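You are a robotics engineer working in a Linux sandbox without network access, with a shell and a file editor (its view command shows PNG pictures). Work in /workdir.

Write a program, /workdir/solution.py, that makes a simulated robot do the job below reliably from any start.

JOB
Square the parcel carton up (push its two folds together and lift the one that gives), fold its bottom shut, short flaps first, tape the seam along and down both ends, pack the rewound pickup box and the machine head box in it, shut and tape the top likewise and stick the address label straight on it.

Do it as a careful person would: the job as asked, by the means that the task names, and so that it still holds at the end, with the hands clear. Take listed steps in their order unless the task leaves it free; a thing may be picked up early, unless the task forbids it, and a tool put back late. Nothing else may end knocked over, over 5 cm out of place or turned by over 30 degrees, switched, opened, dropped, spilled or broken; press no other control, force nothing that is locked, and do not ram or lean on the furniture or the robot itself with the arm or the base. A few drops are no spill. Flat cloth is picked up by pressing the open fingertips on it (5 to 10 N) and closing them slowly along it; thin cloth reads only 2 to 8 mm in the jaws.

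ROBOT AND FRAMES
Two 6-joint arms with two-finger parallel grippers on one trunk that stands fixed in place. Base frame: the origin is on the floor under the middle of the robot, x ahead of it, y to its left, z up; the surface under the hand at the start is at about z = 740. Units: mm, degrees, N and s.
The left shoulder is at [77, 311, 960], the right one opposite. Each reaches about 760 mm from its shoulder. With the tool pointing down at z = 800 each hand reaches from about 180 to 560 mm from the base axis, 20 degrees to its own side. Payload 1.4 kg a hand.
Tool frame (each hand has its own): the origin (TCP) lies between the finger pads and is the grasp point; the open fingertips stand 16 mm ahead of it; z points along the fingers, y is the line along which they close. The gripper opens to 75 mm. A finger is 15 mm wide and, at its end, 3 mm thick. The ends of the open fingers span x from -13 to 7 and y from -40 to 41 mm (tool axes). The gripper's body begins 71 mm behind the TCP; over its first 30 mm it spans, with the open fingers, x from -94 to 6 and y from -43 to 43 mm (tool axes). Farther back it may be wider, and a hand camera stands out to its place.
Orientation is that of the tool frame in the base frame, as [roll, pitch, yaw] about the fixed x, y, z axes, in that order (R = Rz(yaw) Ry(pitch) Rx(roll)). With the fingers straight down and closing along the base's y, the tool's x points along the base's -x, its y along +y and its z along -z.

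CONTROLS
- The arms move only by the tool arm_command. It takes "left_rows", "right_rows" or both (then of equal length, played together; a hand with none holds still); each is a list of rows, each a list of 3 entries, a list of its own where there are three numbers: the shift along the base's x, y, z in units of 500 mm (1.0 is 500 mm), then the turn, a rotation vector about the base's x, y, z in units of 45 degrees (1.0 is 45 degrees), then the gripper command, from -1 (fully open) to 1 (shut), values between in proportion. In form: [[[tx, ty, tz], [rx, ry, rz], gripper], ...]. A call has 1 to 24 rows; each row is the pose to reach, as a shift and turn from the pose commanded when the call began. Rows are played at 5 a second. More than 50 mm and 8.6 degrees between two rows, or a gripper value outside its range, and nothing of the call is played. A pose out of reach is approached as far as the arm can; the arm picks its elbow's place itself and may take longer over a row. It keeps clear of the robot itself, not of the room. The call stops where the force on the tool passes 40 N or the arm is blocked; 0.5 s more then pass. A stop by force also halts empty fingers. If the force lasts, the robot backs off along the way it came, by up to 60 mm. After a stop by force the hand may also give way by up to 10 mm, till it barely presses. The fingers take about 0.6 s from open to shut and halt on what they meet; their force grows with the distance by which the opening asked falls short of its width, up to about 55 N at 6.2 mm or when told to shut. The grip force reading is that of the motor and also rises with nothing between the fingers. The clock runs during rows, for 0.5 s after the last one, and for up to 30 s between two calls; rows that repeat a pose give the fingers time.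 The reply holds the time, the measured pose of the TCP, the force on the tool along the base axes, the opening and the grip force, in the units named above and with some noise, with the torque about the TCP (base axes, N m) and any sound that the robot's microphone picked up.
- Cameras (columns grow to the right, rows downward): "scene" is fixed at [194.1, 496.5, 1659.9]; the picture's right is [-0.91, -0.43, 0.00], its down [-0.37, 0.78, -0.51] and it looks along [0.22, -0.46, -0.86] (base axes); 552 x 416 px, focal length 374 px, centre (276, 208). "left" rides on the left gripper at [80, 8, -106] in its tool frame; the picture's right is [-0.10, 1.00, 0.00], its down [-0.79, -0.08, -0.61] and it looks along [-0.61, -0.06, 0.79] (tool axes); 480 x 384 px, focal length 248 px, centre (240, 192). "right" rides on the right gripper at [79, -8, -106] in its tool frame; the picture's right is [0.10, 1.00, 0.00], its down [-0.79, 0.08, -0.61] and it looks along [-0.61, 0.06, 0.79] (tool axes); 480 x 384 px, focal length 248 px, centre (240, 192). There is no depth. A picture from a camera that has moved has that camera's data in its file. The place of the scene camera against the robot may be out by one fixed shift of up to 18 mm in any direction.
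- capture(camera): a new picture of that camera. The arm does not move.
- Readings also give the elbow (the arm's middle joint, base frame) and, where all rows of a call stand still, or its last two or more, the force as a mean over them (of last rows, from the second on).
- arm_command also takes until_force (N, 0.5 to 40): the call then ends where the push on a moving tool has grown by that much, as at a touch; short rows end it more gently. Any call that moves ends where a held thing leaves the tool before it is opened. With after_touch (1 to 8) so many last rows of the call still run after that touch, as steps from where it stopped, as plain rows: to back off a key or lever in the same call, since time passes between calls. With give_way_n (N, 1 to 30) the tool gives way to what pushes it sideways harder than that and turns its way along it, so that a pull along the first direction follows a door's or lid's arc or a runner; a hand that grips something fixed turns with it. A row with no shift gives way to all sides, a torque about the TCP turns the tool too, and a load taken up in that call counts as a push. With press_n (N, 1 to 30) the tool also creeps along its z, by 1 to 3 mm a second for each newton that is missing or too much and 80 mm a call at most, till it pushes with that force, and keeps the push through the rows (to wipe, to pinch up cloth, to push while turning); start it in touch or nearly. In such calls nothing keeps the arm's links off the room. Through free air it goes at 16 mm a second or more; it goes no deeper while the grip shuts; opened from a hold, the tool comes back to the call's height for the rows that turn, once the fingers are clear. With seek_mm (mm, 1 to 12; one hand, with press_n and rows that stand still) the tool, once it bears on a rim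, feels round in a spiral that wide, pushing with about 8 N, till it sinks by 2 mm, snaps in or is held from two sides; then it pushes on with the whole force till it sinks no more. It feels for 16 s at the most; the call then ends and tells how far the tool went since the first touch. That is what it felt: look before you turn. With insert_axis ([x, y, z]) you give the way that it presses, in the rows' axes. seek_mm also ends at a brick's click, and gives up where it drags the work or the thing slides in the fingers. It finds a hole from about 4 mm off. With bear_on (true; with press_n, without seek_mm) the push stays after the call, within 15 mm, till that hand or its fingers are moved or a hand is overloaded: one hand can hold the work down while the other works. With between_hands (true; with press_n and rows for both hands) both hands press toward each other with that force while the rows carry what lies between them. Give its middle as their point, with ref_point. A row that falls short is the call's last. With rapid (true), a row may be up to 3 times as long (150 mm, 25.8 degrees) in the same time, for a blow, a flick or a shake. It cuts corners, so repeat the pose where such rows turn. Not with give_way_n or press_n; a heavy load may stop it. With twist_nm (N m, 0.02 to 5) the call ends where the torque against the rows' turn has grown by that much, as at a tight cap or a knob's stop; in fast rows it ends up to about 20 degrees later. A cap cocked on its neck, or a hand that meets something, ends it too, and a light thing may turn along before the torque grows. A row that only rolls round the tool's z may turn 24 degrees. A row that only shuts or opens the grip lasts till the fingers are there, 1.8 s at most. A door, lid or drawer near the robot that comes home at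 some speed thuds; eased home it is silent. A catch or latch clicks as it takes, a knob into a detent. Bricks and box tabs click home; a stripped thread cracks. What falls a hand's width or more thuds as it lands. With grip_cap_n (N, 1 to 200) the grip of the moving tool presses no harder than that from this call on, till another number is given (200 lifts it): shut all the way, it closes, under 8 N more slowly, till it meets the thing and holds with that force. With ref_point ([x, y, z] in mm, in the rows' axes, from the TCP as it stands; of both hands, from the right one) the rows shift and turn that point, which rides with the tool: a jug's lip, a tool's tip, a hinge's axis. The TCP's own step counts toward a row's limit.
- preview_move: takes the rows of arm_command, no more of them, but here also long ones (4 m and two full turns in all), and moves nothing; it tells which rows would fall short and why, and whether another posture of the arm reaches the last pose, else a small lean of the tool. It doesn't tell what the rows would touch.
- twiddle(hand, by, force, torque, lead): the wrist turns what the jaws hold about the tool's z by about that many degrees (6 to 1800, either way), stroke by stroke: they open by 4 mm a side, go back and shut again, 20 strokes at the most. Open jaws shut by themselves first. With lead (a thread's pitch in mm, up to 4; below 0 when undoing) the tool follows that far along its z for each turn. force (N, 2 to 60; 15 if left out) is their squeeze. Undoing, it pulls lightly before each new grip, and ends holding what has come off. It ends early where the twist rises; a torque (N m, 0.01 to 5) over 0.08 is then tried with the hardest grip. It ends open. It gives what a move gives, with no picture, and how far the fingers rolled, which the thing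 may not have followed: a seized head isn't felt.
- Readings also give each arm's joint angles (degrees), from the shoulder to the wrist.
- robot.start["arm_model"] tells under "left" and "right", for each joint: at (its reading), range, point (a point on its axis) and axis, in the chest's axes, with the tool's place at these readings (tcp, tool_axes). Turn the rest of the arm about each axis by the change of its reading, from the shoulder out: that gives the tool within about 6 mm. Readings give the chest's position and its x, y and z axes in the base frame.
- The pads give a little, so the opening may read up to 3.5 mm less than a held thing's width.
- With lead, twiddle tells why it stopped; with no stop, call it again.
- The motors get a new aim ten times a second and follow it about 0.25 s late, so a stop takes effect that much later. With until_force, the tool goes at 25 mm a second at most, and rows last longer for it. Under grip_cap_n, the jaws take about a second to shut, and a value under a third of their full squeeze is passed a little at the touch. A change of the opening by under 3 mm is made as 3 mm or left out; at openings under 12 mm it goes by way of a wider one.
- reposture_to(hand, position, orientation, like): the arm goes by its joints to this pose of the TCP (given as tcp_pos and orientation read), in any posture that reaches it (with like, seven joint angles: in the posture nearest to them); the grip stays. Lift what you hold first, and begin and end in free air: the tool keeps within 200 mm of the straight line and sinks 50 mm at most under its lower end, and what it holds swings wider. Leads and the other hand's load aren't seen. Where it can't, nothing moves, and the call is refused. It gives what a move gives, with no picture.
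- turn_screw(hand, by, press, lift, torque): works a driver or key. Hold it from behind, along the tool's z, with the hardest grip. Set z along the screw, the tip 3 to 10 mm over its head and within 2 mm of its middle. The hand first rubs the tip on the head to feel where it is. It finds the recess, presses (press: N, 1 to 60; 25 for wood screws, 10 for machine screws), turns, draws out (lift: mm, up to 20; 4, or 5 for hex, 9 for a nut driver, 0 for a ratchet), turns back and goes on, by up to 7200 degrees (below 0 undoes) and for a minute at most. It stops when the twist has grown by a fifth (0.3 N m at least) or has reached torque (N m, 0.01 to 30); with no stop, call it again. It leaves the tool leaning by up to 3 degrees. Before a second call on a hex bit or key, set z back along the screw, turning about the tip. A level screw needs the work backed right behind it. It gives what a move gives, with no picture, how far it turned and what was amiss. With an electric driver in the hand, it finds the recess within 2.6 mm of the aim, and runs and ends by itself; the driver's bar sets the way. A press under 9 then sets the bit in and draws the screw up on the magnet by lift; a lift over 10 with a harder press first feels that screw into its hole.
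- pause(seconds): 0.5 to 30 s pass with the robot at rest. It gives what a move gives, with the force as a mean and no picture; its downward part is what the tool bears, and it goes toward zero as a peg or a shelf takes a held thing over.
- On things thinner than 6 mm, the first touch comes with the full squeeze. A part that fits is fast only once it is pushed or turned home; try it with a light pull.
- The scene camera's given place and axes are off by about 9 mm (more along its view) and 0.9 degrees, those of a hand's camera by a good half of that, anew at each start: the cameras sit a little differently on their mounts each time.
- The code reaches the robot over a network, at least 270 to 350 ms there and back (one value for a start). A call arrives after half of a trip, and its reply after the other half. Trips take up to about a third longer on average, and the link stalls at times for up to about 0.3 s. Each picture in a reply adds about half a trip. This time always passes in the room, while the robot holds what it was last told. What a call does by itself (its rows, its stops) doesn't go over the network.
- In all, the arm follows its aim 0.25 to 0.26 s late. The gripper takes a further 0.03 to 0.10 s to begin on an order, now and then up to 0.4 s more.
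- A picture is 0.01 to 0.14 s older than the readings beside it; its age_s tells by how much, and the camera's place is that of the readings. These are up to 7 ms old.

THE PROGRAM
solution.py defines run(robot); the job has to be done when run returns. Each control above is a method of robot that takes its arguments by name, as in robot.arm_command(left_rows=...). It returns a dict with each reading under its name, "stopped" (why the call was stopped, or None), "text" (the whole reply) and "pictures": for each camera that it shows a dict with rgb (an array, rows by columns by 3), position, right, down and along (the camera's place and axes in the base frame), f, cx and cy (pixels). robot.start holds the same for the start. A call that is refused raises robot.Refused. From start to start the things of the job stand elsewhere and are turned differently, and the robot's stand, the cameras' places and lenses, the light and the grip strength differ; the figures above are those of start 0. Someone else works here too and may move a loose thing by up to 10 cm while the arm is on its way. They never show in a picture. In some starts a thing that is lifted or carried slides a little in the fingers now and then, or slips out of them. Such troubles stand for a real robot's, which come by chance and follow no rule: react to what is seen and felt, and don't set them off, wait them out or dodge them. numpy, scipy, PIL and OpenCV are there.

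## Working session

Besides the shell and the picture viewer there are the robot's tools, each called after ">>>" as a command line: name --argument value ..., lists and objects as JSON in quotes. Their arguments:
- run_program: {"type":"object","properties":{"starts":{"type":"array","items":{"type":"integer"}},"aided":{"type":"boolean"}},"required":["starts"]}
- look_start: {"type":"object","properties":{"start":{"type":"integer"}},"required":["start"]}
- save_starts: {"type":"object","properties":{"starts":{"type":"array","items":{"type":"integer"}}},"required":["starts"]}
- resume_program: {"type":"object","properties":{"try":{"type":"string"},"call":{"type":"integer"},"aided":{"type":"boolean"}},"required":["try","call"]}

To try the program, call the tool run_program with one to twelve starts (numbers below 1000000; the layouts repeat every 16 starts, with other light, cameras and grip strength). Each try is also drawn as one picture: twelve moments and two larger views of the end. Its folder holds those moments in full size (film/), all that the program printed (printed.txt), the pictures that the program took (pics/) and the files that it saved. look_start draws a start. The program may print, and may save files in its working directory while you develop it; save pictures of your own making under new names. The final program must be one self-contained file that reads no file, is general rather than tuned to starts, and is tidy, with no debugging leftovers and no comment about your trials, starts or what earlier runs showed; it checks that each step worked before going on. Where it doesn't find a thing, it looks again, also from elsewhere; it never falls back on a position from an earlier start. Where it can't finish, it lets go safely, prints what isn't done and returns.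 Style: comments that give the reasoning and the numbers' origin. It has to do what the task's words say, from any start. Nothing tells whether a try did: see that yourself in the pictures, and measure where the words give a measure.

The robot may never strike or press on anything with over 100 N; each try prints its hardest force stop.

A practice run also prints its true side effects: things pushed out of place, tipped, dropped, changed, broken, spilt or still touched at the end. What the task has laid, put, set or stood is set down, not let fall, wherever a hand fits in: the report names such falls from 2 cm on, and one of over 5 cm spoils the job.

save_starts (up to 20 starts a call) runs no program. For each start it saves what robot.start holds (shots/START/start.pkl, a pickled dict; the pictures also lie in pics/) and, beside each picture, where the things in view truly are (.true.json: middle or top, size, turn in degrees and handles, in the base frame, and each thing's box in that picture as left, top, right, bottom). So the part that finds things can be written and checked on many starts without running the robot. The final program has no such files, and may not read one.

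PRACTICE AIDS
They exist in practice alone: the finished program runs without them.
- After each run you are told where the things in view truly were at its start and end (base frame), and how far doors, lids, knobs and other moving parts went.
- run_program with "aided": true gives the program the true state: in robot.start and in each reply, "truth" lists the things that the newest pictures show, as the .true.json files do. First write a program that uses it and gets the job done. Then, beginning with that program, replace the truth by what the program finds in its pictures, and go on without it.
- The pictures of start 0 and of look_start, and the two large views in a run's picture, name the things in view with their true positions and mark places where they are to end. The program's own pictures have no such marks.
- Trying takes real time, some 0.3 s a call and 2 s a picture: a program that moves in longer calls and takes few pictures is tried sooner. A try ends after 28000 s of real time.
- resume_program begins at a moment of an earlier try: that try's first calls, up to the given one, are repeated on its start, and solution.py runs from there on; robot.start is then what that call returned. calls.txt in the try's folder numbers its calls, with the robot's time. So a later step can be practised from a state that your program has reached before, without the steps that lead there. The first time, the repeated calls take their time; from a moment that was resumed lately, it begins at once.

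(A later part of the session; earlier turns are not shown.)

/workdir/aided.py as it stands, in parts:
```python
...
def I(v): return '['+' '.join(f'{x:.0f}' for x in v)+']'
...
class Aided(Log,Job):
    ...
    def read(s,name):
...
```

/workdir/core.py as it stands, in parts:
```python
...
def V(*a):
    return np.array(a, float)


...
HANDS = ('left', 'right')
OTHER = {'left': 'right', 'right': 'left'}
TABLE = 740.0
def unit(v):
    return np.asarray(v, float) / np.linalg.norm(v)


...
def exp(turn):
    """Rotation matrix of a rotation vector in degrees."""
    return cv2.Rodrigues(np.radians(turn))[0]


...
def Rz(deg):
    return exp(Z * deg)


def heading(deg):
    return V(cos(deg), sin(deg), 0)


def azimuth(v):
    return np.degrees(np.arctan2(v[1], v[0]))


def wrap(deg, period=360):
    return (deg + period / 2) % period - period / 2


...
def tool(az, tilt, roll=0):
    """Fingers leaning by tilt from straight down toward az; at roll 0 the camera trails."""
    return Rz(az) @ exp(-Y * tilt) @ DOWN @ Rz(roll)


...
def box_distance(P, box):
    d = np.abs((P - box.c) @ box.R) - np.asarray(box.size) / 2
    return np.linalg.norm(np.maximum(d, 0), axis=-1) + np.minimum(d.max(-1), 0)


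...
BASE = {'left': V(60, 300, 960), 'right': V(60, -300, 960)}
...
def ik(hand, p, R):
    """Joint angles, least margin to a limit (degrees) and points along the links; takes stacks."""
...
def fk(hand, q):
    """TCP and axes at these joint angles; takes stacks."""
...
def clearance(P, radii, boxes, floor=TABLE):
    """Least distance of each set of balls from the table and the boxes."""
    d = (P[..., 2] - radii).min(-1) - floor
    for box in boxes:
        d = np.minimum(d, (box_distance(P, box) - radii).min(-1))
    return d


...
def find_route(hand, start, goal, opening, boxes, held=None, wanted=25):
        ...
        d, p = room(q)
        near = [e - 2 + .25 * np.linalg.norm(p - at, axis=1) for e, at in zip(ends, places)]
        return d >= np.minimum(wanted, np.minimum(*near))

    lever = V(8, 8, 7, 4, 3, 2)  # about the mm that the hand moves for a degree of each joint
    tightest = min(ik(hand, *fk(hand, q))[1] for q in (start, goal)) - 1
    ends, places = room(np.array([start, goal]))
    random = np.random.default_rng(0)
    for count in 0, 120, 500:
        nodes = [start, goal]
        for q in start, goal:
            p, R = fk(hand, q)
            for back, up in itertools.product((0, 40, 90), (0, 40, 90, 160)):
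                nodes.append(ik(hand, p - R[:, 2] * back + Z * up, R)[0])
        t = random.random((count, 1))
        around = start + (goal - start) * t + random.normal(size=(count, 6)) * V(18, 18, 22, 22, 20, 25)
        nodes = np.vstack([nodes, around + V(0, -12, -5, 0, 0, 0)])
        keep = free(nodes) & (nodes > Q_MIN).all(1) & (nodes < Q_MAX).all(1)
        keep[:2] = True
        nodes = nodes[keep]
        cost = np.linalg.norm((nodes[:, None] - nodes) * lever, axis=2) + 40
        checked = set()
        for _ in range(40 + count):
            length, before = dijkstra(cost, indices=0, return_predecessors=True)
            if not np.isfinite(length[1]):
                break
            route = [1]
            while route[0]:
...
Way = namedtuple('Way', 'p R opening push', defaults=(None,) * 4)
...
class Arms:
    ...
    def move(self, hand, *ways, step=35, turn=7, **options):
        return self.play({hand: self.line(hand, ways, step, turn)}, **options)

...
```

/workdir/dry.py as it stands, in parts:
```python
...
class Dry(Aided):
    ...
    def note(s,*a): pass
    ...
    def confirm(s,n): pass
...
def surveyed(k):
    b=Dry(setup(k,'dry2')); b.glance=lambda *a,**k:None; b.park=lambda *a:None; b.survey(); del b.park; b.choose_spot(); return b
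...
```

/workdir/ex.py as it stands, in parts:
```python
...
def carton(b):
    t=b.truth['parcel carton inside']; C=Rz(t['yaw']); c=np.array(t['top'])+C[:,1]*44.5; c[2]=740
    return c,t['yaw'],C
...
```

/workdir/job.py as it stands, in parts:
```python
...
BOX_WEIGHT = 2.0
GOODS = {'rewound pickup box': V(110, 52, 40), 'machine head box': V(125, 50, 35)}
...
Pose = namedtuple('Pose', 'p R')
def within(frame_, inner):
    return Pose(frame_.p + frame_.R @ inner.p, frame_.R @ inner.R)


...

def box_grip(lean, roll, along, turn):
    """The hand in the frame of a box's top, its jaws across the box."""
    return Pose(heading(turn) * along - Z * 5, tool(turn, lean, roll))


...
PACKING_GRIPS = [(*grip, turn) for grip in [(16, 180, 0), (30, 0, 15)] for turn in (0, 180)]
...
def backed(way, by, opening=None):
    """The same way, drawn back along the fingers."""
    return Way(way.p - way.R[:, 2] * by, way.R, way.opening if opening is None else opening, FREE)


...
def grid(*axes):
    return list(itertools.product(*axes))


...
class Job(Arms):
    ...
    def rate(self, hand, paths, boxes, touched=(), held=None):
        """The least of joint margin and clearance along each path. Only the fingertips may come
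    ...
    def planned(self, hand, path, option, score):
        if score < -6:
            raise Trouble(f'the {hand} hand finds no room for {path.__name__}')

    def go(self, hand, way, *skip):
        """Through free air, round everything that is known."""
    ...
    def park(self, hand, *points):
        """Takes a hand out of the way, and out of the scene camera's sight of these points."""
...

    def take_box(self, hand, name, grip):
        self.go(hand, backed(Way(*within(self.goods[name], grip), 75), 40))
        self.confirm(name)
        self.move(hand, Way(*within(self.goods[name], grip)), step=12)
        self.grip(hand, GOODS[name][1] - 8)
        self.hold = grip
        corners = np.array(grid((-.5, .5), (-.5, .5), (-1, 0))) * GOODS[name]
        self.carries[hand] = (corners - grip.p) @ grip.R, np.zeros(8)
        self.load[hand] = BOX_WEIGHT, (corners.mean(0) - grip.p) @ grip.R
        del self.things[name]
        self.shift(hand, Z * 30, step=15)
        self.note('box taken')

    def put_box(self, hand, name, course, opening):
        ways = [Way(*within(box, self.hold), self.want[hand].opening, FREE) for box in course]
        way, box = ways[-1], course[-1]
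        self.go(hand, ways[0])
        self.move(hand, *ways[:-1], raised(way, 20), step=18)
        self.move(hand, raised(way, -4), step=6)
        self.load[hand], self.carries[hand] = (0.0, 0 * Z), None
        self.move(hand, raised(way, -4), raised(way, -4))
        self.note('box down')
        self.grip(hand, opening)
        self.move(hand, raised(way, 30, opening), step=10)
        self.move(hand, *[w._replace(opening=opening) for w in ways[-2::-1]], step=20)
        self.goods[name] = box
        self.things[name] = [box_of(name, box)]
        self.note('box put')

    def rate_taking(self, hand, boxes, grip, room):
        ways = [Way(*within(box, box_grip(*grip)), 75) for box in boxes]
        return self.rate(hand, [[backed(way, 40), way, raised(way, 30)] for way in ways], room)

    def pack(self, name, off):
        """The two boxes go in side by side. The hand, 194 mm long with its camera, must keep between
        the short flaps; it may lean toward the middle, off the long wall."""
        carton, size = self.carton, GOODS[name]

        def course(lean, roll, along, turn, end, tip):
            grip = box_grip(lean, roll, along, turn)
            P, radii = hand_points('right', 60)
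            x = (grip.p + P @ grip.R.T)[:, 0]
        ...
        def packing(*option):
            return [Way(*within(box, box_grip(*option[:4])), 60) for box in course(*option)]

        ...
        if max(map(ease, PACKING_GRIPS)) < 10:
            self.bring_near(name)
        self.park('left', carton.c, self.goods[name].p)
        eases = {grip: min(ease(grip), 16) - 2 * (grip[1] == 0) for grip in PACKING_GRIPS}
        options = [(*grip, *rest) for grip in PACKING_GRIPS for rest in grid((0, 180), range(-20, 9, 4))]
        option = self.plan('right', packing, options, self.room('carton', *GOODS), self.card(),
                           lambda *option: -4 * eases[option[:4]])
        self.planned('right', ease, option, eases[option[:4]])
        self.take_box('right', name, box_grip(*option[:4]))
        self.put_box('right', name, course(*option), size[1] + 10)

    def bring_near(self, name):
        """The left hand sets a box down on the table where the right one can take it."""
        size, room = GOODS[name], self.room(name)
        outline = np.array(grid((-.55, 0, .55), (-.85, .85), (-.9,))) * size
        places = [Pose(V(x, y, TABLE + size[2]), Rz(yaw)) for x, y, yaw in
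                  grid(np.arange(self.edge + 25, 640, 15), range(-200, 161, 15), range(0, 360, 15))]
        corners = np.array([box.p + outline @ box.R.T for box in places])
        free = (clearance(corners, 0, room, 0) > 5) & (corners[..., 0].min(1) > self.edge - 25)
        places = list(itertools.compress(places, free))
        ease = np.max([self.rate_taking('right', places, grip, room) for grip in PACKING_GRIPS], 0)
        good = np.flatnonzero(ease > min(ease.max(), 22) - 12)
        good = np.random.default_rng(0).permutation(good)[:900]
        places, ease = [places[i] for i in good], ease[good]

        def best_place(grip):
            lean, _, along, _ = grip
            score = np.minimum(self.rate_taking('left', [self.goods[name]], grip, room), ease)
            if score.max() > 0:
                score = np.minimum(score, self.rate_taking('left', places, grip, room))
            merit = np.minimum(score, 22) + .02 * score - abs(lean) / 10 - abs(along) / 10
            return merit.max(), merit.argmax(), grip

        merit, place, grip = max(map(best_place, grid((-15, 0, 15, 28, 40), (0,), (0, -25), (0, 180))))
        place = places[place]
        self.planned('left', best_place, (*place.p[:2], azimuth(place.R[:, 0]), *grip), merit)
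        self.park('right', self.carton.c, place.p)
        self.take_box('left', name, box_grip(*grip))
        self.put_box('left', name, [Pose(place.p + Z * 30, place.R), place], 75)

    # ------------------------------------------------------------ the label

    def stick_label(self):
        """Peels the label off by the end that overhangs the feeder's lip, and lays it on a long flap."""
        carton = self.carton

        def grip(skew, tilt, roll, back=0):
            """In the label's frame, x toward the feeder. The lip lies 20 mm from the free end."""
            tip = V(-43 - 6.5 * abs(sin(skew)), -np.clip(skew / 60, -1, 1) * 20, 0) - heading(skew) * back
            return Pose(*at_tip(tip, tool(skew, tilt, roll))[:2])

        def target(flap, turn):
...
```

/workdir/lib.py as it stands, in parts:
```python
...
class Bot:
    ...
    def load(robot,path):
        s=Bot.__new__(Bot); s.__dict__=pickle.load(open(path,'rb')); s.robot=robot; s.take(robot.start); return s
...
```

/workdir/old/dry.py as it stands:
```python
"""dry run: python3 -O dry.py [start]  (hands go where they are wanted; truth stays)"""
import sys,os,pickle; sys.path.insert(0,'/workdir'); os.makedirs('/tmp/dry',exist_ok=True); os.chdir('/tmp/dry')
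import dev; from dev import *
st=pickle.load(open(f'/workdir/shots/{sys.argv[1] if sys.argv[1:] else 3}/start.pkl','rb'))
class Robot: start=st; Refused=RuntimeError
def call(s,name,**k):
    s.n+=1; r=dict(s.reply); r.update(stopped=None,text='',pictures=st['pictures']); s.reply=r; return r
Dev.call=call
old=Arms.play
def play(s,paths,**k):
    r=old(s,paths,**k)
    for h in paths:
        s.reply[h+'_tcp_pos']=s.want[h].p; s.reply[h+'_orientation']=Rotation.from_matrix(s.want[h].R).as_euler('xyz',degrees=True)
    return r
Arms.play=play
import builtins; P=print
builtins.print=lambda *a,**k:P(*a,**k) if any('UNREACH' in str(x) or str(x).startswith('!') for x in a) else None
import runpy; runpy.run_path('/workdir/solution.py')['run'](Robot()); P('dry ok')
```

```bash
cd /workdir; cat aided.py dry.py dry.sh t.py show.sh recs.py tools.py
```

```text
"""dev: the job with the truth in place of the eyes; logs, checkpoints, recorded pictures"""
import os, pickle, glob, time, json, traceback, re
from job import *
import lay
np.set_printoptions(precision=0, suppress=True, linewidth=220)
def I(v): return '['+' '.join(f'{x:.0f}' for x in v)+']'
KNOWN='/workdir/known'
class Log:
    said={}; n=0; clock=0; quiet=(); cams=('scene',); step=''
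    def call(s,name,**k):
        s.n+=1; r=super().call(name,**k); s.clock=r.get('time',s.clock)
        for t in r.get('truth') or []: s.truth[t['name']]=t; s.seen[t['name']]=s.n
        if name=='arm_command':
            x=[l for l in r['text'].split('\n') if not l.startswith(('left_','right_','chest','time','left joints','right joints'))]
            if x==['heard: rip']: s.rip=True
            elif x or r['stopped']: s.say(f'  #{s.n} !',r['stopped'] or '',' '.join(x)[:200])
        return r
    def say(s,*a):
        with open('log.txt','a') as f: print(*a,file=f)
    def record(s,cam,tag):
        r=s.call('capture',camera=cam); pic=r['pictures'][cam]
        d=dict(pic=pic,cam=cam,tag=tag,step=s.step,n=s.n,pose={h:s.pose(h) for h in HANDS},opening={h:s.opening(h) for h in HANDS},truth=r.get('truth'),
               state={k:v for k,v in s.__dict__.items() if k in('carton','flaps','shear','gun','hold','goods','label','flat','spot','carries')})
        os.makedirs('rec',exist_ok=True); pickle.dump(d,open(f'rec/{s.n:04d}.pkl','wb')); return pic
    def brief(s):
        T=s.truth; t=T.get('parcel carton',{})
        a=' '.join(f"{n[14]}{n.split()[3][0].upper()}={x['now']:.0f}" for n,x in sorted(T.items()) if n.startswith('parcel carton ') and 'now' in x and not n.endswith(('back wall','right wall')) and abs(x['now'])>2.5)
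        i=T.get('parcel carton inside',{})
        a+=' RIP'*s.__dict__.pop('rip',False)
        return f"{a} in{I(i.get('top',[]))} y{i.get('yaw',0):.0f} t{t.get('tilt',0):.0f}"
    def note(s,tag,*more):
        for c in s.extra.get(tag.split()[0],s.cams): s.record(c,tag)
        s.say(f"#{s.n} t{s.reply['time']:.0f} {tag}",*[I(m) if isinstance(m,np.ndarray) else m for m in more],*[f"{h[0]}:e{I(s.error(h)[0])}F{I(s.exerted(h))}o{s.opening(h):.0f}" for h in HANDS if s.want[h] is not s.said.get(h) and tag!='roll'],'|',s.brief()); s.said=dict(s.want)
        end='bottom' if s.step[-1]=='1' else 'top'; F=[t['now'] for n,t in s.truth.items() if n.endswith(end+' flap') and s.seen.get(n,0)>s.n-3] if s.step[:4]=='shut' else []
        if tag=='shut' and min(F+[90])<75 or tag=='flattened' and max(F+[0])<60: raise Trouble('flaps')
    def planned(s,hand,path,option,score):
        s.say('   plan',hand,path.__name__,tuple(x if isinstance(x,str) else int(x) for x in option),round(score)); super().planned(hand,path,option,score)
    extra={'closing':(),'landing':(),'roll':()}
    def save(s):
        d=dict(s.__dict__); d.pop('robot'); d['reply']={k:v for k,v in s.reply.items() if k!='pictures'}
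        pickle.dump(d,open(f"ck_{s.step.replace(' ','_')}_{s.n}_t{s.clock:.2f}.pkl",'wb'))
class Aided(Log,Job):
    def __init__(s,robot):
        s.truth={}; s.seen={}; s.k=int(os.getcwd().split('start')[-1])%16
        if os.path.exists(f'{KNOWN}/{s.k}.json'): s.truth.update(json.load(open(f'{KNOWN}/{s.k}.json')))
        for t in robot.start.get('truth') or []: s.truth[t['name']]=t
        super().__init__(robot)
    def glance(s,hand,target,tag,dist=340):
        o,K=V(80,8*(1 if hand=='left' else -1),-106),frame(V(-.61,-.06*(1 if hand=='left' else -1),.79),V(-.1*(1 if hand=='left' else -1),1,0))@exp(X*14)
        az=azimuth(target-BASE[hand])
        def viewing(el,d,roll):
            v=heading(az)*cos(el)-Z*sin(el); R=frame(v,heading(az-90))@Rz(roll)@K.T
            return [Way(target-v*d-R@o,R,75)]
        op=s.plan(hand,viewing,grid((80,70,60,50,40),(dist,dist-40),range(0,360,15)),s.room()+s.arm(OTHER[hand]),cost=lambda el,d,roll:(80-el)/5+(dist-d)/20)
        s.go(hand,viewing(*op)[0]); s.record(hand,tag)
    def peek(s,hand,target,az,tag):
        o,K=V(80,8*(1 if hand=='left' else -1),-106),frame(V(-.61,-.06*(1 if hand=='left' else -1),.79),V(-.1*(1 if hand=='left' else -1),1,0))@exp(X*14)
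        def viewing(el,d,roll,da):
            v=heading(az+da)*cos(el)-Z*sin(el); R=frame(v,heading(az+da-90))@Rz(roll)@K.T
            return [Way(target-v*d-R@o,R,75)]
        op=s.plan(hand,viewing,grid((10,20,30,40,50,60),(180,220,260),range(0,360,30),range(-60,61,20)),s.room()+s.arm(OTHER[hand]),cost=lambda el,d,roll,da:el/10+abs(da)/10)
        s.go(hand,viewing(*op)[0]); s.record(hand,tag)
    def ends(s):
        c=s.carton; az=azimuth(c.R[:,0]); s.peek('left',c.top(113,0,-25),az+180,'left end'); s.peek('right',c.top(-113,0,-25),az,'right end')
    def survey(s):
        pts=[V(x,y,760) for x in(300,450,600) for y in range(-550,400,100)]
        for h in HANDS: s.park(h,*pts)
        s.record('scene','survey'); s.edge=lay.EDGE[s.k]; s.read('carton'); m=s.flat.p+s.flat.R[:,0]*75
        g=s.truth.get('red tape gun')
        s.glance('right',np.array(g['centre'],float) if g else V(m[0],m[1]-350,769),'gun'); s.glance('right',m,'flat',380)
        s.glance('left',(np.array(s.truth['rewound pickup box']['centre'])+s.truth['address label']['centre'])/2,'board')
        for n in('gun','label',*GOODS): s.read(n)
        T=s.truth; B=lambda t:[Box(np.array(t['centre'],float),Rz(t['yaw']),t['size'])]
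        s.things['feeder']=[Box(s.label.p+s.label.R[:,0]*26-Z*38,s.label.R,(118,120,75))]
        s.things['board']=B(T['olive work board']) if 'olive work board' in T else [Box(V(*(s.things['feeder'][0].c*.42+sum(g.p for g in s.goods.values())*.29)[:2],746),s.label.R,(320,200,12))]
        t=T.get('carton leaflet',{'centre':[s.edge+525,s.flat.p[1]-90],'yaw':-90}); n=heading(t['yaw']+90)
        s.things['leaflet']=[Box(V(*t['centre'][:2],872)-n*28,frame(unit(n*96+Z*265),heading(t['yaw'])),(420,44,282))]
        s.things['cloth']=[Box(V(T['red tape gun']['centre'][0]+10,T['red tape gun']['centre'][1]-250,760),np.eye(3),(170,170,40))]
        os.makedirs(KNOWN,exist_ok=True)
        if not os.path.exists(f'{KNOWN}/{s.k}.json'): json.dump(T,open(f'{KNOWN}/{s.k}.json','w'))
    def read(s,name):
        T=s.truth
        if name=='carton':
            t=T['parcel carton inside']; top=np.array(t['top'],float)
            if not hasattr(s,'carton'):
                R=Rz(t['yaw']); s.flat=Pose(V(*(top+R[:,1]*44.5)[:2],TABLE),R); s.things['carton']=[Box(s.flat.p+R@V(75,0,6),R,(376,253,12))]; return s.flat.p
            c=s.carton; az=azimuth(c.R[:,0]); R=Rz(wrap(t['yaw']-az,180))@c.R
            m=top+R[:,2]*44.5*(-1 if c.foot==ON_FLAPS else 1); m[2]=c.c[2]
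            W=sorted((s.seen.get(n,0),T[n]['now'] if 'back' not in n else 180-T[n]['now']) for n in T if n.endswith('wall') and 'now' in T[n]); s.shear=W[-1][1]
            m=m-R[:,0]*76.75*cos(s.shear); s.carton=Carton(m,R,c.foot,cos(s.shear)*(1 if c.foot==ON_FLAPS else -1)); return m
        if name=='gun':
            g=T['red tape gun']; G=Rz(g['yaw']); s.gun=Pose(V(*(np.array(g['centre'])+G@V(142,-51.5,0))[:2],769),G); s.things['gun']=gun_boxes(s.gun); return s.gun.p
        if name=='label':
            t=T['address label']; s.label=Pose(np.array(t['centre'],float),Rz(t['yaw']+90)); return s.label.p
        t=T[name]; old=s.goods.get(name); yaw=t['yaw'] if old is None else azimuth(old.R[:,0])+wrap(t['yaw']-azimuth(old.R[:,0]),180)
        s.goods[name]=Pose(V(*t['centre'][:2],t['foot_top_z'][1]),Rz(yaw)); s.things[name]=[box_of(name,s.goods[name])]; return s.goods[name].p
    def confirm(s,name):
        was=(s.carton.c if hasattr(s,'carton') else s.flat.p) if name=='carton' else s.gun.p if name=='gun' else s.label.p if name=='label' else s.goods[name].p
        for c in 'scene','left','right': s.record(c,'confirm '+name)
        d=s.read(name)-was
        if np.linalg.norm(d)>4: s.say('   confirm',name,'moved',I(d))
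        if np.linalg.norm(d)>25: raise Moved(name)
    def true_roller(s):
        g=s.truth['red tape gun']; c=np.array(g['centre'],float); d=np.array(g['handles'][0])-c; G=s.held_gun().R
        a=unit(G@V(-89,-17,0)); G=exp(np.degrees(cross(a,unit(d))))@G
        return c+G@V(142,-51.5,0)
    def roller_offset(s):
        for c in 'left','scene': s.record(c,'align')
        s.read('carton'); return (s.true_roller()-s.carton.top(0,0))@s.carton.R
    def find_flat(s):
        for h in HANDS: s.park(h,*[s.flat.p+s.flat.R@V(x,y,0) for x in(-113,75,263) for y in(-126,126)])
        s.record('scene','flat'); was=s.flat; s.read('carton'); s.say('   flat',I(s.flat.p),'off',I(s.flat.p-was.p),round(azimuth(s.flat.R[:,0])))
    def find_carton(s):
        for h in HANDS: s.park(h,s.carton.c,*[s.carton.at(x,y,50) for x in(-100,100) for y in(-70,70)])
        s.record('scene','find'); was=s.carton
        if s.seen.get('parcel carton inside')!=s.n: s.glance('right',s.carton.c,'find',380)
        s.read('carton'); s.things['carton']=grown([s.carton.block(CARD if s.step in('find3','find3b','find7') else FLAP)],5)
        s.say('   found',I(s.carton.c),'az',round(azimuth(s.carton.R[:,0])),'off',I(s.carton.c-was.c),'shear',s.shear,s.brief())
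        if s.shear<40: raise Trouble('flat')
def main(robot,cls=Aided,until=None,**attrs):
    b=cls(robot) if robot.start.get('time',1)<.01 else cls.__new__(cls); first=None; t0=time.time()
    if robot.start.get('time',1)>=.01:
        k=os.getcwd().split('_')[-1]; T=robot.start['time']; f=min(sorted(glob.glob(f"/workdir/runs/*_{k}/ck_*.pkl"),key=os.path.getmtime)[::-1],key=lambda f:round(abs(float(f.split('_t')[-1][:-4])-T),2))
        Carton.__new__.__defaults__=(0.,); b.__dict__.update(pickle.load(open(f,'rb'))); b.robot=robot; b.__dict__.setdefault('sounds',[]); first=b.step; b.say('resumed',f)
    b.__dict__.update(attrs)
    try:
        for name,step in b.steps():
            if first and name!=first: continue
            first=None; b.step=name; b.save(); b.say(f"== {name} call {b.n} t{b.reply['time']:.0f} real {time.time()-t0:.0f}")
            if name==until: break
            for _ in range(3):
                try: step(); break
                except Moved as e: b.say('   MOVED',e)
    except Exception:
        b.say(traceback.format_exc()[-700:]); print('failed in',b.step)
    return b
"""dry run: python3 dry.py layout...  (hands go where they are wanted; things are where they are expected)"""
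import sys,os,pickle; sys.path.insert(0,'/workdir')
from aided import *
class Dry(Aided):
    def call(s,name,**k):
        s.n+=1; r=dict(s.reply); r.update(stopped=None,text='',time=r['time']+.9+.2*len(k.get('left_rows',k.get('right_rows',[])))); s.reply=r; return r
    def record(s,*a): pass
    def note(s,*a): pass
    def save(s): pass
    def reaches(s,*a): return True
    def confirm(s,n): pass
    def roller_offset(s): return V(0,0,0)
    def find_flat(s): s.things['carton']=[Box(s.flat.p+s.flat.R@V(75,0,6),s.flat.R,(376,253,12))]; s.say('   drawn to',I(s.flat.p))
    def find_carton(s):
        for h in HANDS: s.park(h,s.carton.c,*[s.carton.at(x,y,50) for x in(-100,100) for y in(-70,70)])
        s.things['carton']=grown([s.carton.block(CARD if s.step in('find3','find3b','find7') else FLAP)],5)
    def play(s,paths,**k):
        for h,rows in paths.items():
            rows=list(itertools.accumulate(rows,fill,initial=s.want[h]))[1:]
            q,m,_=ik(h,np.array([w.p for w in rows]),np.array([w.R for w in rows]))
            if m.min()<3: s.say('  UNREACHABLE',h,m.argmin(),len(m),I(q[m.argmin()]),m.min().round())
        super().play(paths,**k)
        for h in paths:
            s.reply[h+'_tcp_pos']=s.want[h].p; s.reply[h+'_orientation']=Rotation.from_matrix(s.want[h].R).as_euler('xyz',degrees=True); s.reply[h+'_opening']=s.want[h].opening
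    def planned(s,hand,path,option,score):
        if path.__name__ not in('parking','viewing') and score<int(os.environ.get('SC',14)): s.say('   plan',hand,path.__name__,tuple(x if isinstance(x,str) else int(x) for x in option),round(score))
    def survey(s):
        T=s.truth; T.update(lay.layout(s.k)); c,C=lay.flat(s.k)
        T.setdefault('red tape gun',dict(centre=[lay.EDGE[s.k]+220,c[1]-390,769],yaw=-5))
        global KNOWN
        import aided; aided.KNOWN='/tmp/dry/known'; super().survey(); aided.KNOWN='/workdir/known'
def setup(k,root='dry'):
    d=f'/tmp/{root}/start{k}'; os.makedirs(d,exist_ok=True); os.chdir(d); open('log.txt','w')
    class Robot: start=pickle.load(open(f'/workdir/shots/{k}/start.pkl','rb')); Refused=RuntimeError
    return Robot()
def surveyed(k):
    b=Dry(setup(k,'dry2')); b.glance=lambda *a,**k:None; b.park=lambda *a:None; b.survey(); del b.park; b.choose_spot(); return b
if __name__=='__main__':
    for k in map(int,sys.argv[1:]): main(setup(k),Dry,until=os.environ.get('UNTIL'))
#!/bin/bash
# dry.sh layouts... (UNTIL=step)
echo "$@" | xargs -n1 -P2 python3 /workdir/dry.py
for k in "$@"; do echo -n "## $k: "; grep -v '^==' /tmp/dry/start$k/log.txt | grep -v -E '^ *(File|~|\^|try|self|raise|return|\(|Trace)' | tr '\n' ';' | sed -e 's/   plan //g' -e 's/, /,/g' -e 's/right /R /g' -e 's/left /L /g' -e 's/  UNREACHABLE [^;]*;/U;/g' | cut -c1-${W:-900}; echo; done
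from dry import *
import multiprocessing as mp
def f(k):
    b=surveyed(k); out=[f'{k} {I(b.spot[:2])} {b.seam:.0f}']; t0=time.process_time()
    b.say=lambda *a:out.append(' '.join(map(str,a)).strip().replace(', ',','))
    b.planned=lambda hand,path,option,score: path.__name__!='parking' and out.append(f"{path.__name__[:4]}{tuple(int(x) for x in option) if path.__name__!='ease' else ''}={score:.0f}".replace(' ',''))
    b.carton=Carton(b.spot+Z*ON_BOTTOM,Rz(b.seam),ON_BOTTOM,0); b.flaps=dict.fromkeys(SIDES,0); b.things['carton']=b.card()
    try:
        for h in HANDS: b.park(h,b.carton.c)
        pickup,heads=GOODS; b.pack(heads,-30); b.pack(pickup,23)
    except Trouble as e: out.append(str(e))
    return ' '.join(out)[:330]+f' {time.process_time()-t0:.0f}s'
if __name__=='__main__':
    with mp.Pool(2) as P:
        for r in P.imap(f,map(int,sys.argv[1:])): print(r,flush=True)
#!/bin/bash
# show.sh run [from-step] : log without plans of parking
for d in /workdir/runs/$1*; do echo "#### $d"; if [ -n "$2" ]; then sed -n "/== $2/,\$p" $d/log.txt; else cat $d/log.txt; fi | grep -v -e 'parking' -e 'viewing' -e "heard: rip$" | cut -c1-${W:-190}; done
"""recs.py run n1 n2 ... [-c cols] [-s scale] [-b x0,y0,x1,y1]: montage of recorded pictures -> v/a.png; no numbers: list"""
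import pickle,sys,glob
from PIL import Image,ImageDraw
from tools import montage
a=sys.argv[1:]; opt={'-c':'3','-s':'.9','-b':''}
for k in opt:
    if k in a: i=a.index(k); opt[k]=a[i+1]; del a[i:i+2]
ims=[]; run=None
if len(a)==1:
    print(' '.join(f"{d['n']}{d['cam'][0]}:{d['tag']}" for d in (pickle.load(open(f,'rb')) for f in sorted(glob.glob(f'runs/{a[0]}*/rec/*.pkl'))))); sys.exit()
for x in a:
    if run is None or not x.isdigit(): run=x; continue
    d=pickle.load(open(glob.glob(f'runs/{run}*/rec/{int(x):04d}.pkl')[0],'rb')); im=Image.fromarray(d['pic']['rgb'])
    if opt['-b'] and d['cam']=='scene':
        im=im.crop(tuple(map(int,opt['-b'].split(',')))); im=im.resize((480,int(480*im.height/im.width)),Image.LANCZOS)
    ImageDraw.Draw(im).text((3,3),f"{x} {d['tag']}",fill=(255,255,0)); ims.append(im)
montage(ims,int(opt['-c']),'v/a.png',float(opt['-s']))
import numpy as np, cv2, json
from PIL import Image
def load(path):
    j=json.load(open(path[:-4]+'.json'))
    j['rgb']=np.array(Image.open(path).convert('RGB'))
    return j
def proj(c,P):
    P=np.asarray(P,float); d=P-np.array(c['position'])
    z=d@np.array(c['along'])
    return np.stack([c['cx']+c['f']*(d@np.array(c['right']))/z, c['cy']+c['f']*(d@np.array(c['down']))/z],-1)
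def crop(path,box,s,out):
    im=Image.open(path).convert('RGB').crop(box)
    im=im.resize((int(im.width*s),int(im.height*s)),Image.LANCZOS); im.save(out); return im
def montage(paths,cols,out,s=1.0):
    ims=[Image.open(p).convert('RGB') if isinstance(p,str) else p for p in paths]
    ims=[i.resize((int(i.width*s),int(i.height*s)),Image.LANCZOS) for i in ims]
    w=max(i.width for i in ims);h=max(i.height for i in ims)
    rows=(len(ims)+cols-1)//cols
    W=Image.new('RGB',(w*cols,h*rows))
    for k,i in enumerate(ims): W.paste(i,((k%cols)*w,(k//cols)*h))
    W.save(out)
import glob,sys
def pics(run,skip=3):
    return sorted(glob.glob(f'/workdir/runs/{run:03d}_*/pics/*.png'))[skip:]
def sheet(run,sel=None,cols=3,s=1.0,skip=3,out='v/a.png'):
    from PIL import ImageDraw
    f=pics(run,skip)
    if sel is not None: f=[f[i] for i in sel] if not isinstance(sel,slice) else f[sel]
    ims=[]
    for p in f:
        im=Image.open(p).convert('RGB'); ImageDraw.Draw(im).text((3,3),p.split('/')[-1][:-4],fill=(255,255,0)); ims.append(im)
    montage(ims,cols,out,s); print(len(pics(run,skip)),'pics')
def rect(c,o,ex,ey,xr,yr,s=3,grid=20):
    """rectified view of the plane o+x*ex+y*ey (y up)"""
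    xs=np.arange(xr[0],xr[1],1/s); ys=np.arange(yr[1],yr[0],-1/s)
    P=np.array(o,float)+xs[None,:,None]*np.array(ex,float)+ys[:,None,None]*np.array(ey,float)
    uv=proj(c,P).astype(np.float32)
    im=cv2.remap(np.ascontiguousarray(c['rgb']),uv[...,0]-.5,uv[...,1]-.5,cv2.INTER_CUBIC)
    if grid:
        o2=im.copy()
        for x in range(int(np.ceil(xr[0]/grid))*grid,int(xr[1]),grid):
            k=int((x-xr[0])*s); cv2.line(o2,(k,0),(k,im.shape[0]),(0,255,255),1)
        for y in range(int(np.ceil(yr[0]/grid))*grid,int(yr[1]),grid):
            k=int((yr[1]-y)*s); cv2.line(o2,(0,k),(im.shape[1],k),(0,255,255),1)
        im=cv2.addWeighted(im,.7,o2,.3,0)
        for x in range(int(np.ceil(xr[0]/grid))*grid,int(xr[1]),grid): cv2.putText(im,str(x),(int((x-xr[0])*s)+2,12),0,.4,(255,255,0))
        for y in range(int(np.ceil(yr[0]/grid))*grid,int(yr[1]),grid): cv2.putText(im,str(y),(2,int((yr[1]-y)*s)-2),0,.4,(255,255,0))
    return Image.fromarray(im)
```

```bash
cd /workdir; cat lay.py; cat > t5.py <<'E'
from dry import *
for k in range(16):
    b=surveyed(k); o=[f'{k} e{b.edge} spot{I(b.spot[:2])}']
    for n in GOODS:
        g=b.goods[n]; v=g.p-BASE['left']; w=g.p-BASE['right']
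        o.append(f"{n[0]}{I(g.p)} L{np.hypot(*v[:2]):.0f}/{wrap(azimuth(g.R[:,0])-azimuth(v),180):.0f} R{np.hypot(*w[:2]):.0f}/{wrap(azimuth(g.R[:,0])-azimuth(w),180):.0f}")
    B=b.things['board'][0]; o.append(f"board{I(B.c[:2])} {azimuth(B.R[:,0]):.0f} {I(B.size)} lab{I(b.label.p)}/{azimuth(b.label.R[:,0]):.0f}")
    print(*o)
E
python3 t5.py
```

```text
import json,glob
from core import *
EDGE=[273,213,200,193,253,257,177,263,357,373,200,243,193,367,257,283]
def layout(k):
    T={}
    for f in glob.glob(f'/workdir/shots/{k}/pics/*.true.json'):
        j=json.load(open(f))
        for t in j['things']: T[t['name']]=t
    return T
def flat(k):
    t=layout(k)['parcel carton inside']; C=Rz(t['yaw']); c=np.array(t['top'])+C[:,1]*44.5; c[2]=740
    return c,C
if __name__=='__main__':
    G=[(az,t,r) for az in range(-60,100,10) for t in range(20,66,5) for r in range(-120,121,30)]
    for k in range(16):
        c,C=flat(k); u,w=C[:,0],C[:,1]; yaw=azimuth(u); s=f'{k:2d} {c[:2].round()} {yaw:.0f}'
        for h,p,a0,sg in('left',c-113*u-20*w,yaw,1),('right',c+263*u-20*w,yaw+180,-1):
            R=np.array([tool(a0+sg*a,t,r) for a,t,r in G]); m=ik(h,p+Z*3-R@TIP,R)[1]
            ok=[g for g,x in zip(G,m) if x>8]
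            s+=f' | {h} r={np.linalg.norm((p-BASE[h])[:2]):.0f} '+' '.join(f"t{t}:{min([g[0] for g in ok if g[1]==t and g[0]>=0],default=None)}" for t in (25,35,45,55,65))
        print(s)
0 e273 spot[365 -150] r[609 105 792] L583/26 R682/-30 m[600 195 787] L550/17 R733/-37 board[517 141] 96 [200 320 12] lab[450 135 827]/-174
1 e213 spot[360 -240] r[526 109 792] L504/58 R620/-5 m[473 182 787] L430/52 R635/-13 board[428 94] 126 [200 320 12] lab[374 55 827]/-144
2 e200 spot[360 -170] r[447 72 792] L449/-63 R537/42 m[537 66 787] L531/-68 R601/49 board[498 157] -4 [200 320 12] lab[502 223 827]/86
3 e193 spot[360 -120] r[441 300 792] L381/10 R711/-48 m[458 211 787] L408/23 R648/-42 board[536 271] -80 [200 320 12] lab[602 283 827]/10
4 e253 spot[360 -120] r[414 144 792] L387/-45 R568/60 m[498 176 787] L455/-53 R647/64 board[425 242] 21 [200 320 12] lab[401 305 827]/111
5 e257 spot[360 -120] r[504 95 792] L489/7 R594/-60 m[531 181 787] L486/-4 R673/-64 board[434 165] 72 [200 320 12] lab[370 186 827]/162
6 e177 spot[360 -120] r[420 296 792] L360/7 R696/-53 m[429 206 787] L381/20 R626/-48 board[512 260] -84 [200 320 12] lab[579 266 827]/6
7 e263 spot[360 -120] r[531 327 792] L472/-11 R784/-61 m[519 238 787] L463/-0 R707/-58 board[600 272] -8 [320 200 12] lab[679 261 827]/-8
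8 e357 spot[449 -120] r[594 130 792] L560/46 R686/-11 m[635 50 787] L627/51 R673/-3 board[682 125] 28 [320 200 12] lab[752 162 827]/28
9 e373 spot[465 -120] r[479 205 792] L430/-2 R656/-65 m[455 118 787] L435/10 R575/-62 board[541 142] -15 [320 200 12] lab[617 121 827]/-15
10 e200 spot[360 -120] r[610 256 792] L552/38 R782/-12 m[561 332 787] L502/29 R806/-19 board[522 253] -147 [320 200 12] lab[456 210 827]/-147
11 e243 spot[360 -120] r[510 299 792] L450/82 R749/29 m[421 311 787] L361/80 R710/23 board[454 218] 172 [200 320 12] lab[445 152 827]/-98
12 e193 spot[360 -250] r[421 -23 792] L484/-7 R455/-86 m[490 36 787] L505/-17 R546/-87 board[398 73] 41 [200 320 12] lab[354 124 827]/131
13 e367 spot[459 -120] r[606 382 792] L552/81 R874/39 m[516 382 787] L463/80 R820/34 board[561 306] -90 [320 200 12] lab[561 227 827]/-90
14 e257 spot[360 -170] r[482 269 792] L423/-87 R708/36 m[393 271 787] L334/-86 R661/29 board[436 182] 179 [200 320 12] lab[435 115 827]/-91
15 e283 spot[375 -120] r[516 191 792] L469/-87 R670/33 m[604 175 787] L558/-87 R722/39 board[574 258] 80 [320 200 12] lab[588 335 827]/80
```

```bash
cd /workdir; cp job.py old/job9.py; cp core.py old/core9.py; python3 - <<'E'
s=open('core.py').read()
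a=s.index("    for count in 0, 120, 500:")
b=s.index("        t = random.random((count, 1))")
s=s[:a]+'''    for count in 0, 120, 500:
        nodes = [start, goal]
        for q in start, goal:
            p, R = fk(hand, q)
            for back, up in itertools.product((0, 40, 90), (0, 40, 90, 160)):
                nodes.append(ik(hand, p - R[:, 2] * back + Z * up, R)[0])
        for share in np.linspace(0, 1, 5 if count else 0):
            q = start + (goal - start) * share
            p, R = fk(hand, q)
            for nearer, up in itertools.product((0, 50, 110, 180), (0, 30, 70, 130, 200)):
                nodes.append(ik(hand, p - heading(q[0]) * nearer + Z * up, R)[0])
'''+s[b:]
open('core.py','w').write(s)
s=open('job.py').read()
s=s.replace('''def box_grip(lean, roll, along, turn):
    """The hand in the frame of a box's top, its jaws across the box."""
    return Pose(heading(turn) * along - Z * 5, tool(turn, lean, roll))
''','''def box_grip(lean, roll, along, turn, aslant=0):
    """The hand in the frame of a box's top, its jaws across the box."""
    return Pose(heading(turn) * along - Z * 5, exp(X * aslant) @ tool(turn, lean, roll))
''')
a=s.index("    def take_box(self")
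b=s.index("    def put_box(self")
s=s[:a]+'''    def take_box(self, hand, name, grip):
        self.go(hand, self.taking(hand, self.goods[name], grip)[0])
        self.confirm(name)
        self.move(hand, *self.taking(hand, self.goods[name], grip)[:2], step=12)
        self.grip(hand, GOODS[name][1] - 8)
        self.hold = hold = box_grip(*grip[:4])  # a box that is taken aslant comes straight in the jaws
        corners = np.array(grid((-.5, .5), (-.5, .5), (-1, 0))) * GOODS[name]
        self.carries[hand] = (corners - hold.p) @ hold.R, np.zeros(8)
        self.load[hand] = BOX_WEIGHT, (corners.mean(0) - hold.p) @ hold.R
        del self.things[name]
        self.move(hand, Way(self.taking(hand, self.goods[name], grip)[2].p), step=15)
        self.note('box taken')

'''+s[b:]
a=s.index("    def rate_taking(self")
b=s.index("    def pack(self")
s=s[:a]+'''    def taking(self, hand, box, grip):
        """Over the box, at it, and lifted. Upward the reach gets shorter, so the hand draws in a little."""
        way = Way(*within(box, box_grip(*grip)), 75)
        inward = unit((BASE[hand] - way.p) * V(1, 1, 0))
        return [backed(way, 36), way, way._replace(p=way.p + Z * 28 + inward * 4)]

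    def rate_taking(self, hand, boxes, grip, room):
        return self.rate(hand, [self.taking(hand, box, grip) for box in boxes], room)

'''+s[b:]
s=s.replace("self.take_box('right', name, box_grip(*option[:4]))","self.take_box('right', name, option[:4])")
a=s.index("    def bring_near(self")
b=s.index("    # ------------------------------------------------------------ the label")
s=s[:a]+'''    def bring_near(self, name):
        """Sets a box down, on the table or the board, where the right hand can take it for packing."""
        size, room, board = GOODS[name], self.room(name), self.things['board'][0]
        places = np.array(grid(np.arange(self.edge + 25, 680, 14), range(-200, 221, 14), range(0, 360, 15)))
        outline = np.array(grid((-.5, 0, .5), (-.5, .5))) * size[:2] @ V(1, 1j)

        def corners(wider):
            xy = (places[:, :2] @ V(1, 1j))[:, None] + np.exp(1j * np.radians(places[:, 2:])) * (
                outline.real * wider[0] + 1j * outline.imag * wider[1])
            return np.stack([xy.real, xy.imag, np.full(xy.shape, TABLE + 6)], -1)

        on_board = box_distance(corners((.6, .9)), board).max(1) < 0
        outside = corners((1.1, 1.7)) + Z * 14 * on_board[:, None, None]
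        free = (clearance(outside, 0, room, 0) > 5) & (corners((.6, 1))[..., 0].min(1) > self.edge)
        places = [Pose(V(x, y, TABLE + size[2] + board.size[2] * up), Rz(yaw))
                  for (x, y, yaw), up in zip(places[free], on_board[free])]
        ease = np.max([self.rate_taking('right', places, grip, room) - 2 * (grip[1] == 0) for grip in PACKING_GRIPS], 0)
        good = np.flatnonzero(ease > min(ease.max(), 20) - 10)
        good = np.random.default_rng(0).permutation(good)[:900]
        places, ease = [places[i] for i in good], np.minimum(ease[good], 20)

        def first(hand, grip):
            lean, _, along, _, aslant = grip
            return (min(self.rate_taking(hand, [self.goods[name]], grip, room)[0], 20),
                    abs(lean) / 12 + abs(along) / 10 + abs(aslant) / 3)

        def best_place(hand, grip):
            score, cost = first(hand, grip)
            score = np.minimum(np.minimum(score, ease), self.rate_taking(hand, places, grip[:4], room))
            merit = score + .05 * ease - cost - [np.linalg.norm(box.p - self.goods[name].p) / 300 for box in places]
            return merit.max(), score[merit.argmax()], merit.argmax(), hand, grip

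        options = grid(HANDS, grid((-15, 0, 15, 28, 40, 50), (0,), (0, -25), (0, 180), (0, -12, 12)))
        options.sort(key=lambda option: -np.subtract(*first(*option)))
        _, score, place, hand, grip = max(best_place(*option) for option in options[:12])
        place = places[place]
        self.planned(hand, best_place, (*place.p, azimuth(place.R[:, 0]), *grip), score)
        self.park(OTHER[hand], self.carton.c, place.p)
        self.take_box(hand, name, grip)
        self.put_box(hand, name, [Pose(place.p + Z * 28, place.R), place], 75)

'''+s[b:]
open('job.py','w').write(s)
E
sed -i 's/f"{path.__name__\[:4\]}{/f"{hand[0]}{path.__name__[:4]}{/' t.py; time python3 t.py 0 1 2 3 4 5 6 7 8 9 10 11 12 13 14 15
```

```text
multiprocessing.pool.RemoteTraceback: 
"""
Traceback (most recent call last):
  File "/workdir/t.py", line 10, in f
    pickup,heads=GOODS; b.pack(heads,-30); b.pack(pickup,23)
                        ~~~~~~^^^^^^^^^^^
  File "/workdir/job.py", line 857, in pack
    self.bring_near(name)
    ~~~~~~~~~~~~~~~^^^^^^
  File "/workdir/job.py", line 871, in bring_near
    outline = np.array(grid((-.5, 0, .5), (-.5, .5))) * size[:2] @ V(1, 1j)
                                                                   ~^^^^^^^
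  File "/workdir/core.py", line 16, in V
    return np.array(a, float)
           ~~~~~~~~^^^^^^^^^^
TypeError: float() argument must be a string or a real number, not 'complex'
"""

The above exception was the direct cause of the following exception:

Traceback (most recent call last):
  File "/workdir/t.py", line 15, in <module>
    for r in P.imap(f,map(int,sys.argv[1:])): print(r,flush=True)
             ~~~~~~^^^^^^^^^^^^^^^^^^^^^^^^^
TypeError: float() argument must be a string or a real number, not 'complex'

real	0m1.310s
user	0m0.908s
sys	0m0.217s
```

```bash
cd /workdir; python3 - <<'E'
s=open('job.py').read()
a=s.index("        outline = np.array(grid((-.5, 0, .5), (-.5, .5))) * size[:2] @")
b=s.index("        on_board = box_distance")
s=s[:a]+'''        axes = Rotation.from_euler('z', places[:, 2:], degrees=True).as_matrix()

        def corners(scale):
            outline = np.array(grid((-.5, 0, .5), (-.5, .5), (0,))) * size * (*scale, 0)
            return (places * V(1, 1, 0) + Z * (TABLE + 6))[:, None] + outline @ np.swapaxes(axes, 1, 2)

'''+s[b:]
s=s.replace('''Rz(yaw))
                  for (x, y, yaw), up in zip(places[free], on_board[free])]''','''R)
                  for (x, y, _), R, up in zip(places[free], axes[free], on_board[free])]''')
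open('job.py','w').write(s)
E
time python3 t.py 0 1 2 3 4 5 6 7 8 9 10 11 12 13 14 15 2>&1 | tail -20
```

```text
0 [365 -150] 120 lbest(508,-60,775,135,15,0,-25,180,0)=2 UNREACHABLE left 20 21 [-38 81 14 70 -2 6] -0.0 UNREACHABLE left 0 2 [-38 81 14 70 -2 6] -0.0 UNREACHABLE left 0 4 [-38 78 22 64 -2 6] 1.0 UNREACHABLE left 0 2 [-38 78 27 60 -2 6] 2.0 UNREACHABLE left 0 3 [-38 78 27 60 -2 6] 2.0 UNREACHABLE left 3 4 [-38 81 14 71 -2 6] -0. 21s
1 [360 -240] 115 lbest(308,206,775,45,0,0,0,180,0)=15 rpack(30,0,15,0,0,-20)=11 rease=14 lbest(308,206,780,-135,15,0,0,180,0)=19 rpack(30,0,15,180,0,8)=4 rease=14 21s
2 [360 -170] 119 lbest(323,108,775,75,-15,0,0,0,0)=14 rpack(30,0,15,0,180,-20)=11 rease=14 rpack(30,0,15,0,180,4)=4 rease=14 18s
3 [360 -120] 122 lbest(442,94,775,0,0,0,0,0,0)=15 rpack(30,0,15,0,180,-20)=11 rease=14 lbest(316,192,780,-90,0,0,0,0,0)=20 rpack(30,0,15,180,180,4)=4 rease=14 34s
4 [360 -120] 122 lbest(488,10,775,105,15,0,0,180,0)=14 rpack(30,0,15,0,180,-20)=11 rease=14 lbest(418,136,792,-149,0,0,0,180,0)=17 rpack(30,0,15,180,180,4)=4 rease=14 the right hand finds no free way 32s
5 [360 -120] 122 lbest(520,-46,775,135,15,0,-25,180,0)=2 UNREACHABLE left 27 28 [-37 81 14 70 -2 8] 0.0 UNREACHABLE left 0 2 [-37 81 14 70 -2 8] -1.0 UNREACHABLE left 0 4 [-37 80 18 67 -2 8] 0.0 UNREACHABLE left 0 2 [-37 79 25 61 -2 8] 1.0 UNREACHABLE left 0 3 [-37 79 25 61 -2 8] 1.0 UNREACHABLE left 3 4 [-37 81 14 71 -2 8] -1.0 16s
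6 [360 -120] 122 lbest(454,80,775,0,0,0,0,0,0)=15 rpack(30,0,15,0,180,-20)=11 rease=14 lbest(286,220,780,75,0,0,0,0,0)=20 rpack(30,0,15,0,180,4)=4 rease=14 the right hand finds no free way 48s
7 [360 -120] 122 lbest(400,150,775,-135,0,0,0,0,0)=14 rpack(30,0,15,180,0,-20)=11 rease=14 the right hand finds no free way 27s
8 [449 -120] 129 lbest(424,108,775,0,40,0,0,0,-12)=-2 rpack(30,0,15,0,180,-20)=11 rease=14 lbest(424,122,780,15,40,0,0,0,0)=20 rpack(30,0,15,0,180,8)=4 rease=14 14s
9 [465 -120] 130 lbest(426,108,787,-15,0,0,0,0,0)=14 rpack(16,180,0,0,180,-20)=6 rease=14 lbest(426,136,792,59,0,0,0,0,0)=17 rpack(30,0,15,0,180,8)=5 rease=14 9s
10 [360 -120] 122 UNREACHABLE right 0 14 [39 11 83 85 0 38] 3.0 lbest(267,220,775,-105,15,0,0,180,0)=14 rpack(30,0,15,180,0,-20)=11 rease=14 the right hand finds no free way 27s
11 [360 -120] 122 lbest(282,220,775,89,0,0,0,180,0)=15 rpack(30,0,15,0,180,-20)=11 rease=14 lbest(282,220,780,89,0,0,0,180,0)=20 rpack(30,0,15,0,180,4)=4 rease=14 18s
12 [360 -250] 115 lbest(246,-46,775,89,15,0,0,180,0)=14 rpack(16,180,0,180,0,-20)=6 rease=16 rpack(30,0,15,0,180,8)=5 rease=14 17s
13 [459 -120] 130 lbest(434,122,775,-135,0,0,0,0,0)=14 rpack(30,0,15,180,0,-20)=11 rease=14 lbest(434,122,780,-135,0,0,0,0,12)=12 rpack(30,0,15,180,0,8)=5 rease=14 30s
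14 [360 -170] 119 lbest(562,-60,775,-15,40,0,0,0,0)=15 the left hand finds no free way 22s
15 [375 -120] 123 lbest(392,122,775,15,0,0,0,0,-12)=7 rpack(30,0,15,0,180,-20)=11 rease=14 lbest(420,108,780,29,0,0,0,0,0)=20 rpack(30,0,15,0,180,4)=4 rease=14 26s
real	4m2.290s
user	6m14.801s
sys	0m4.635s
```

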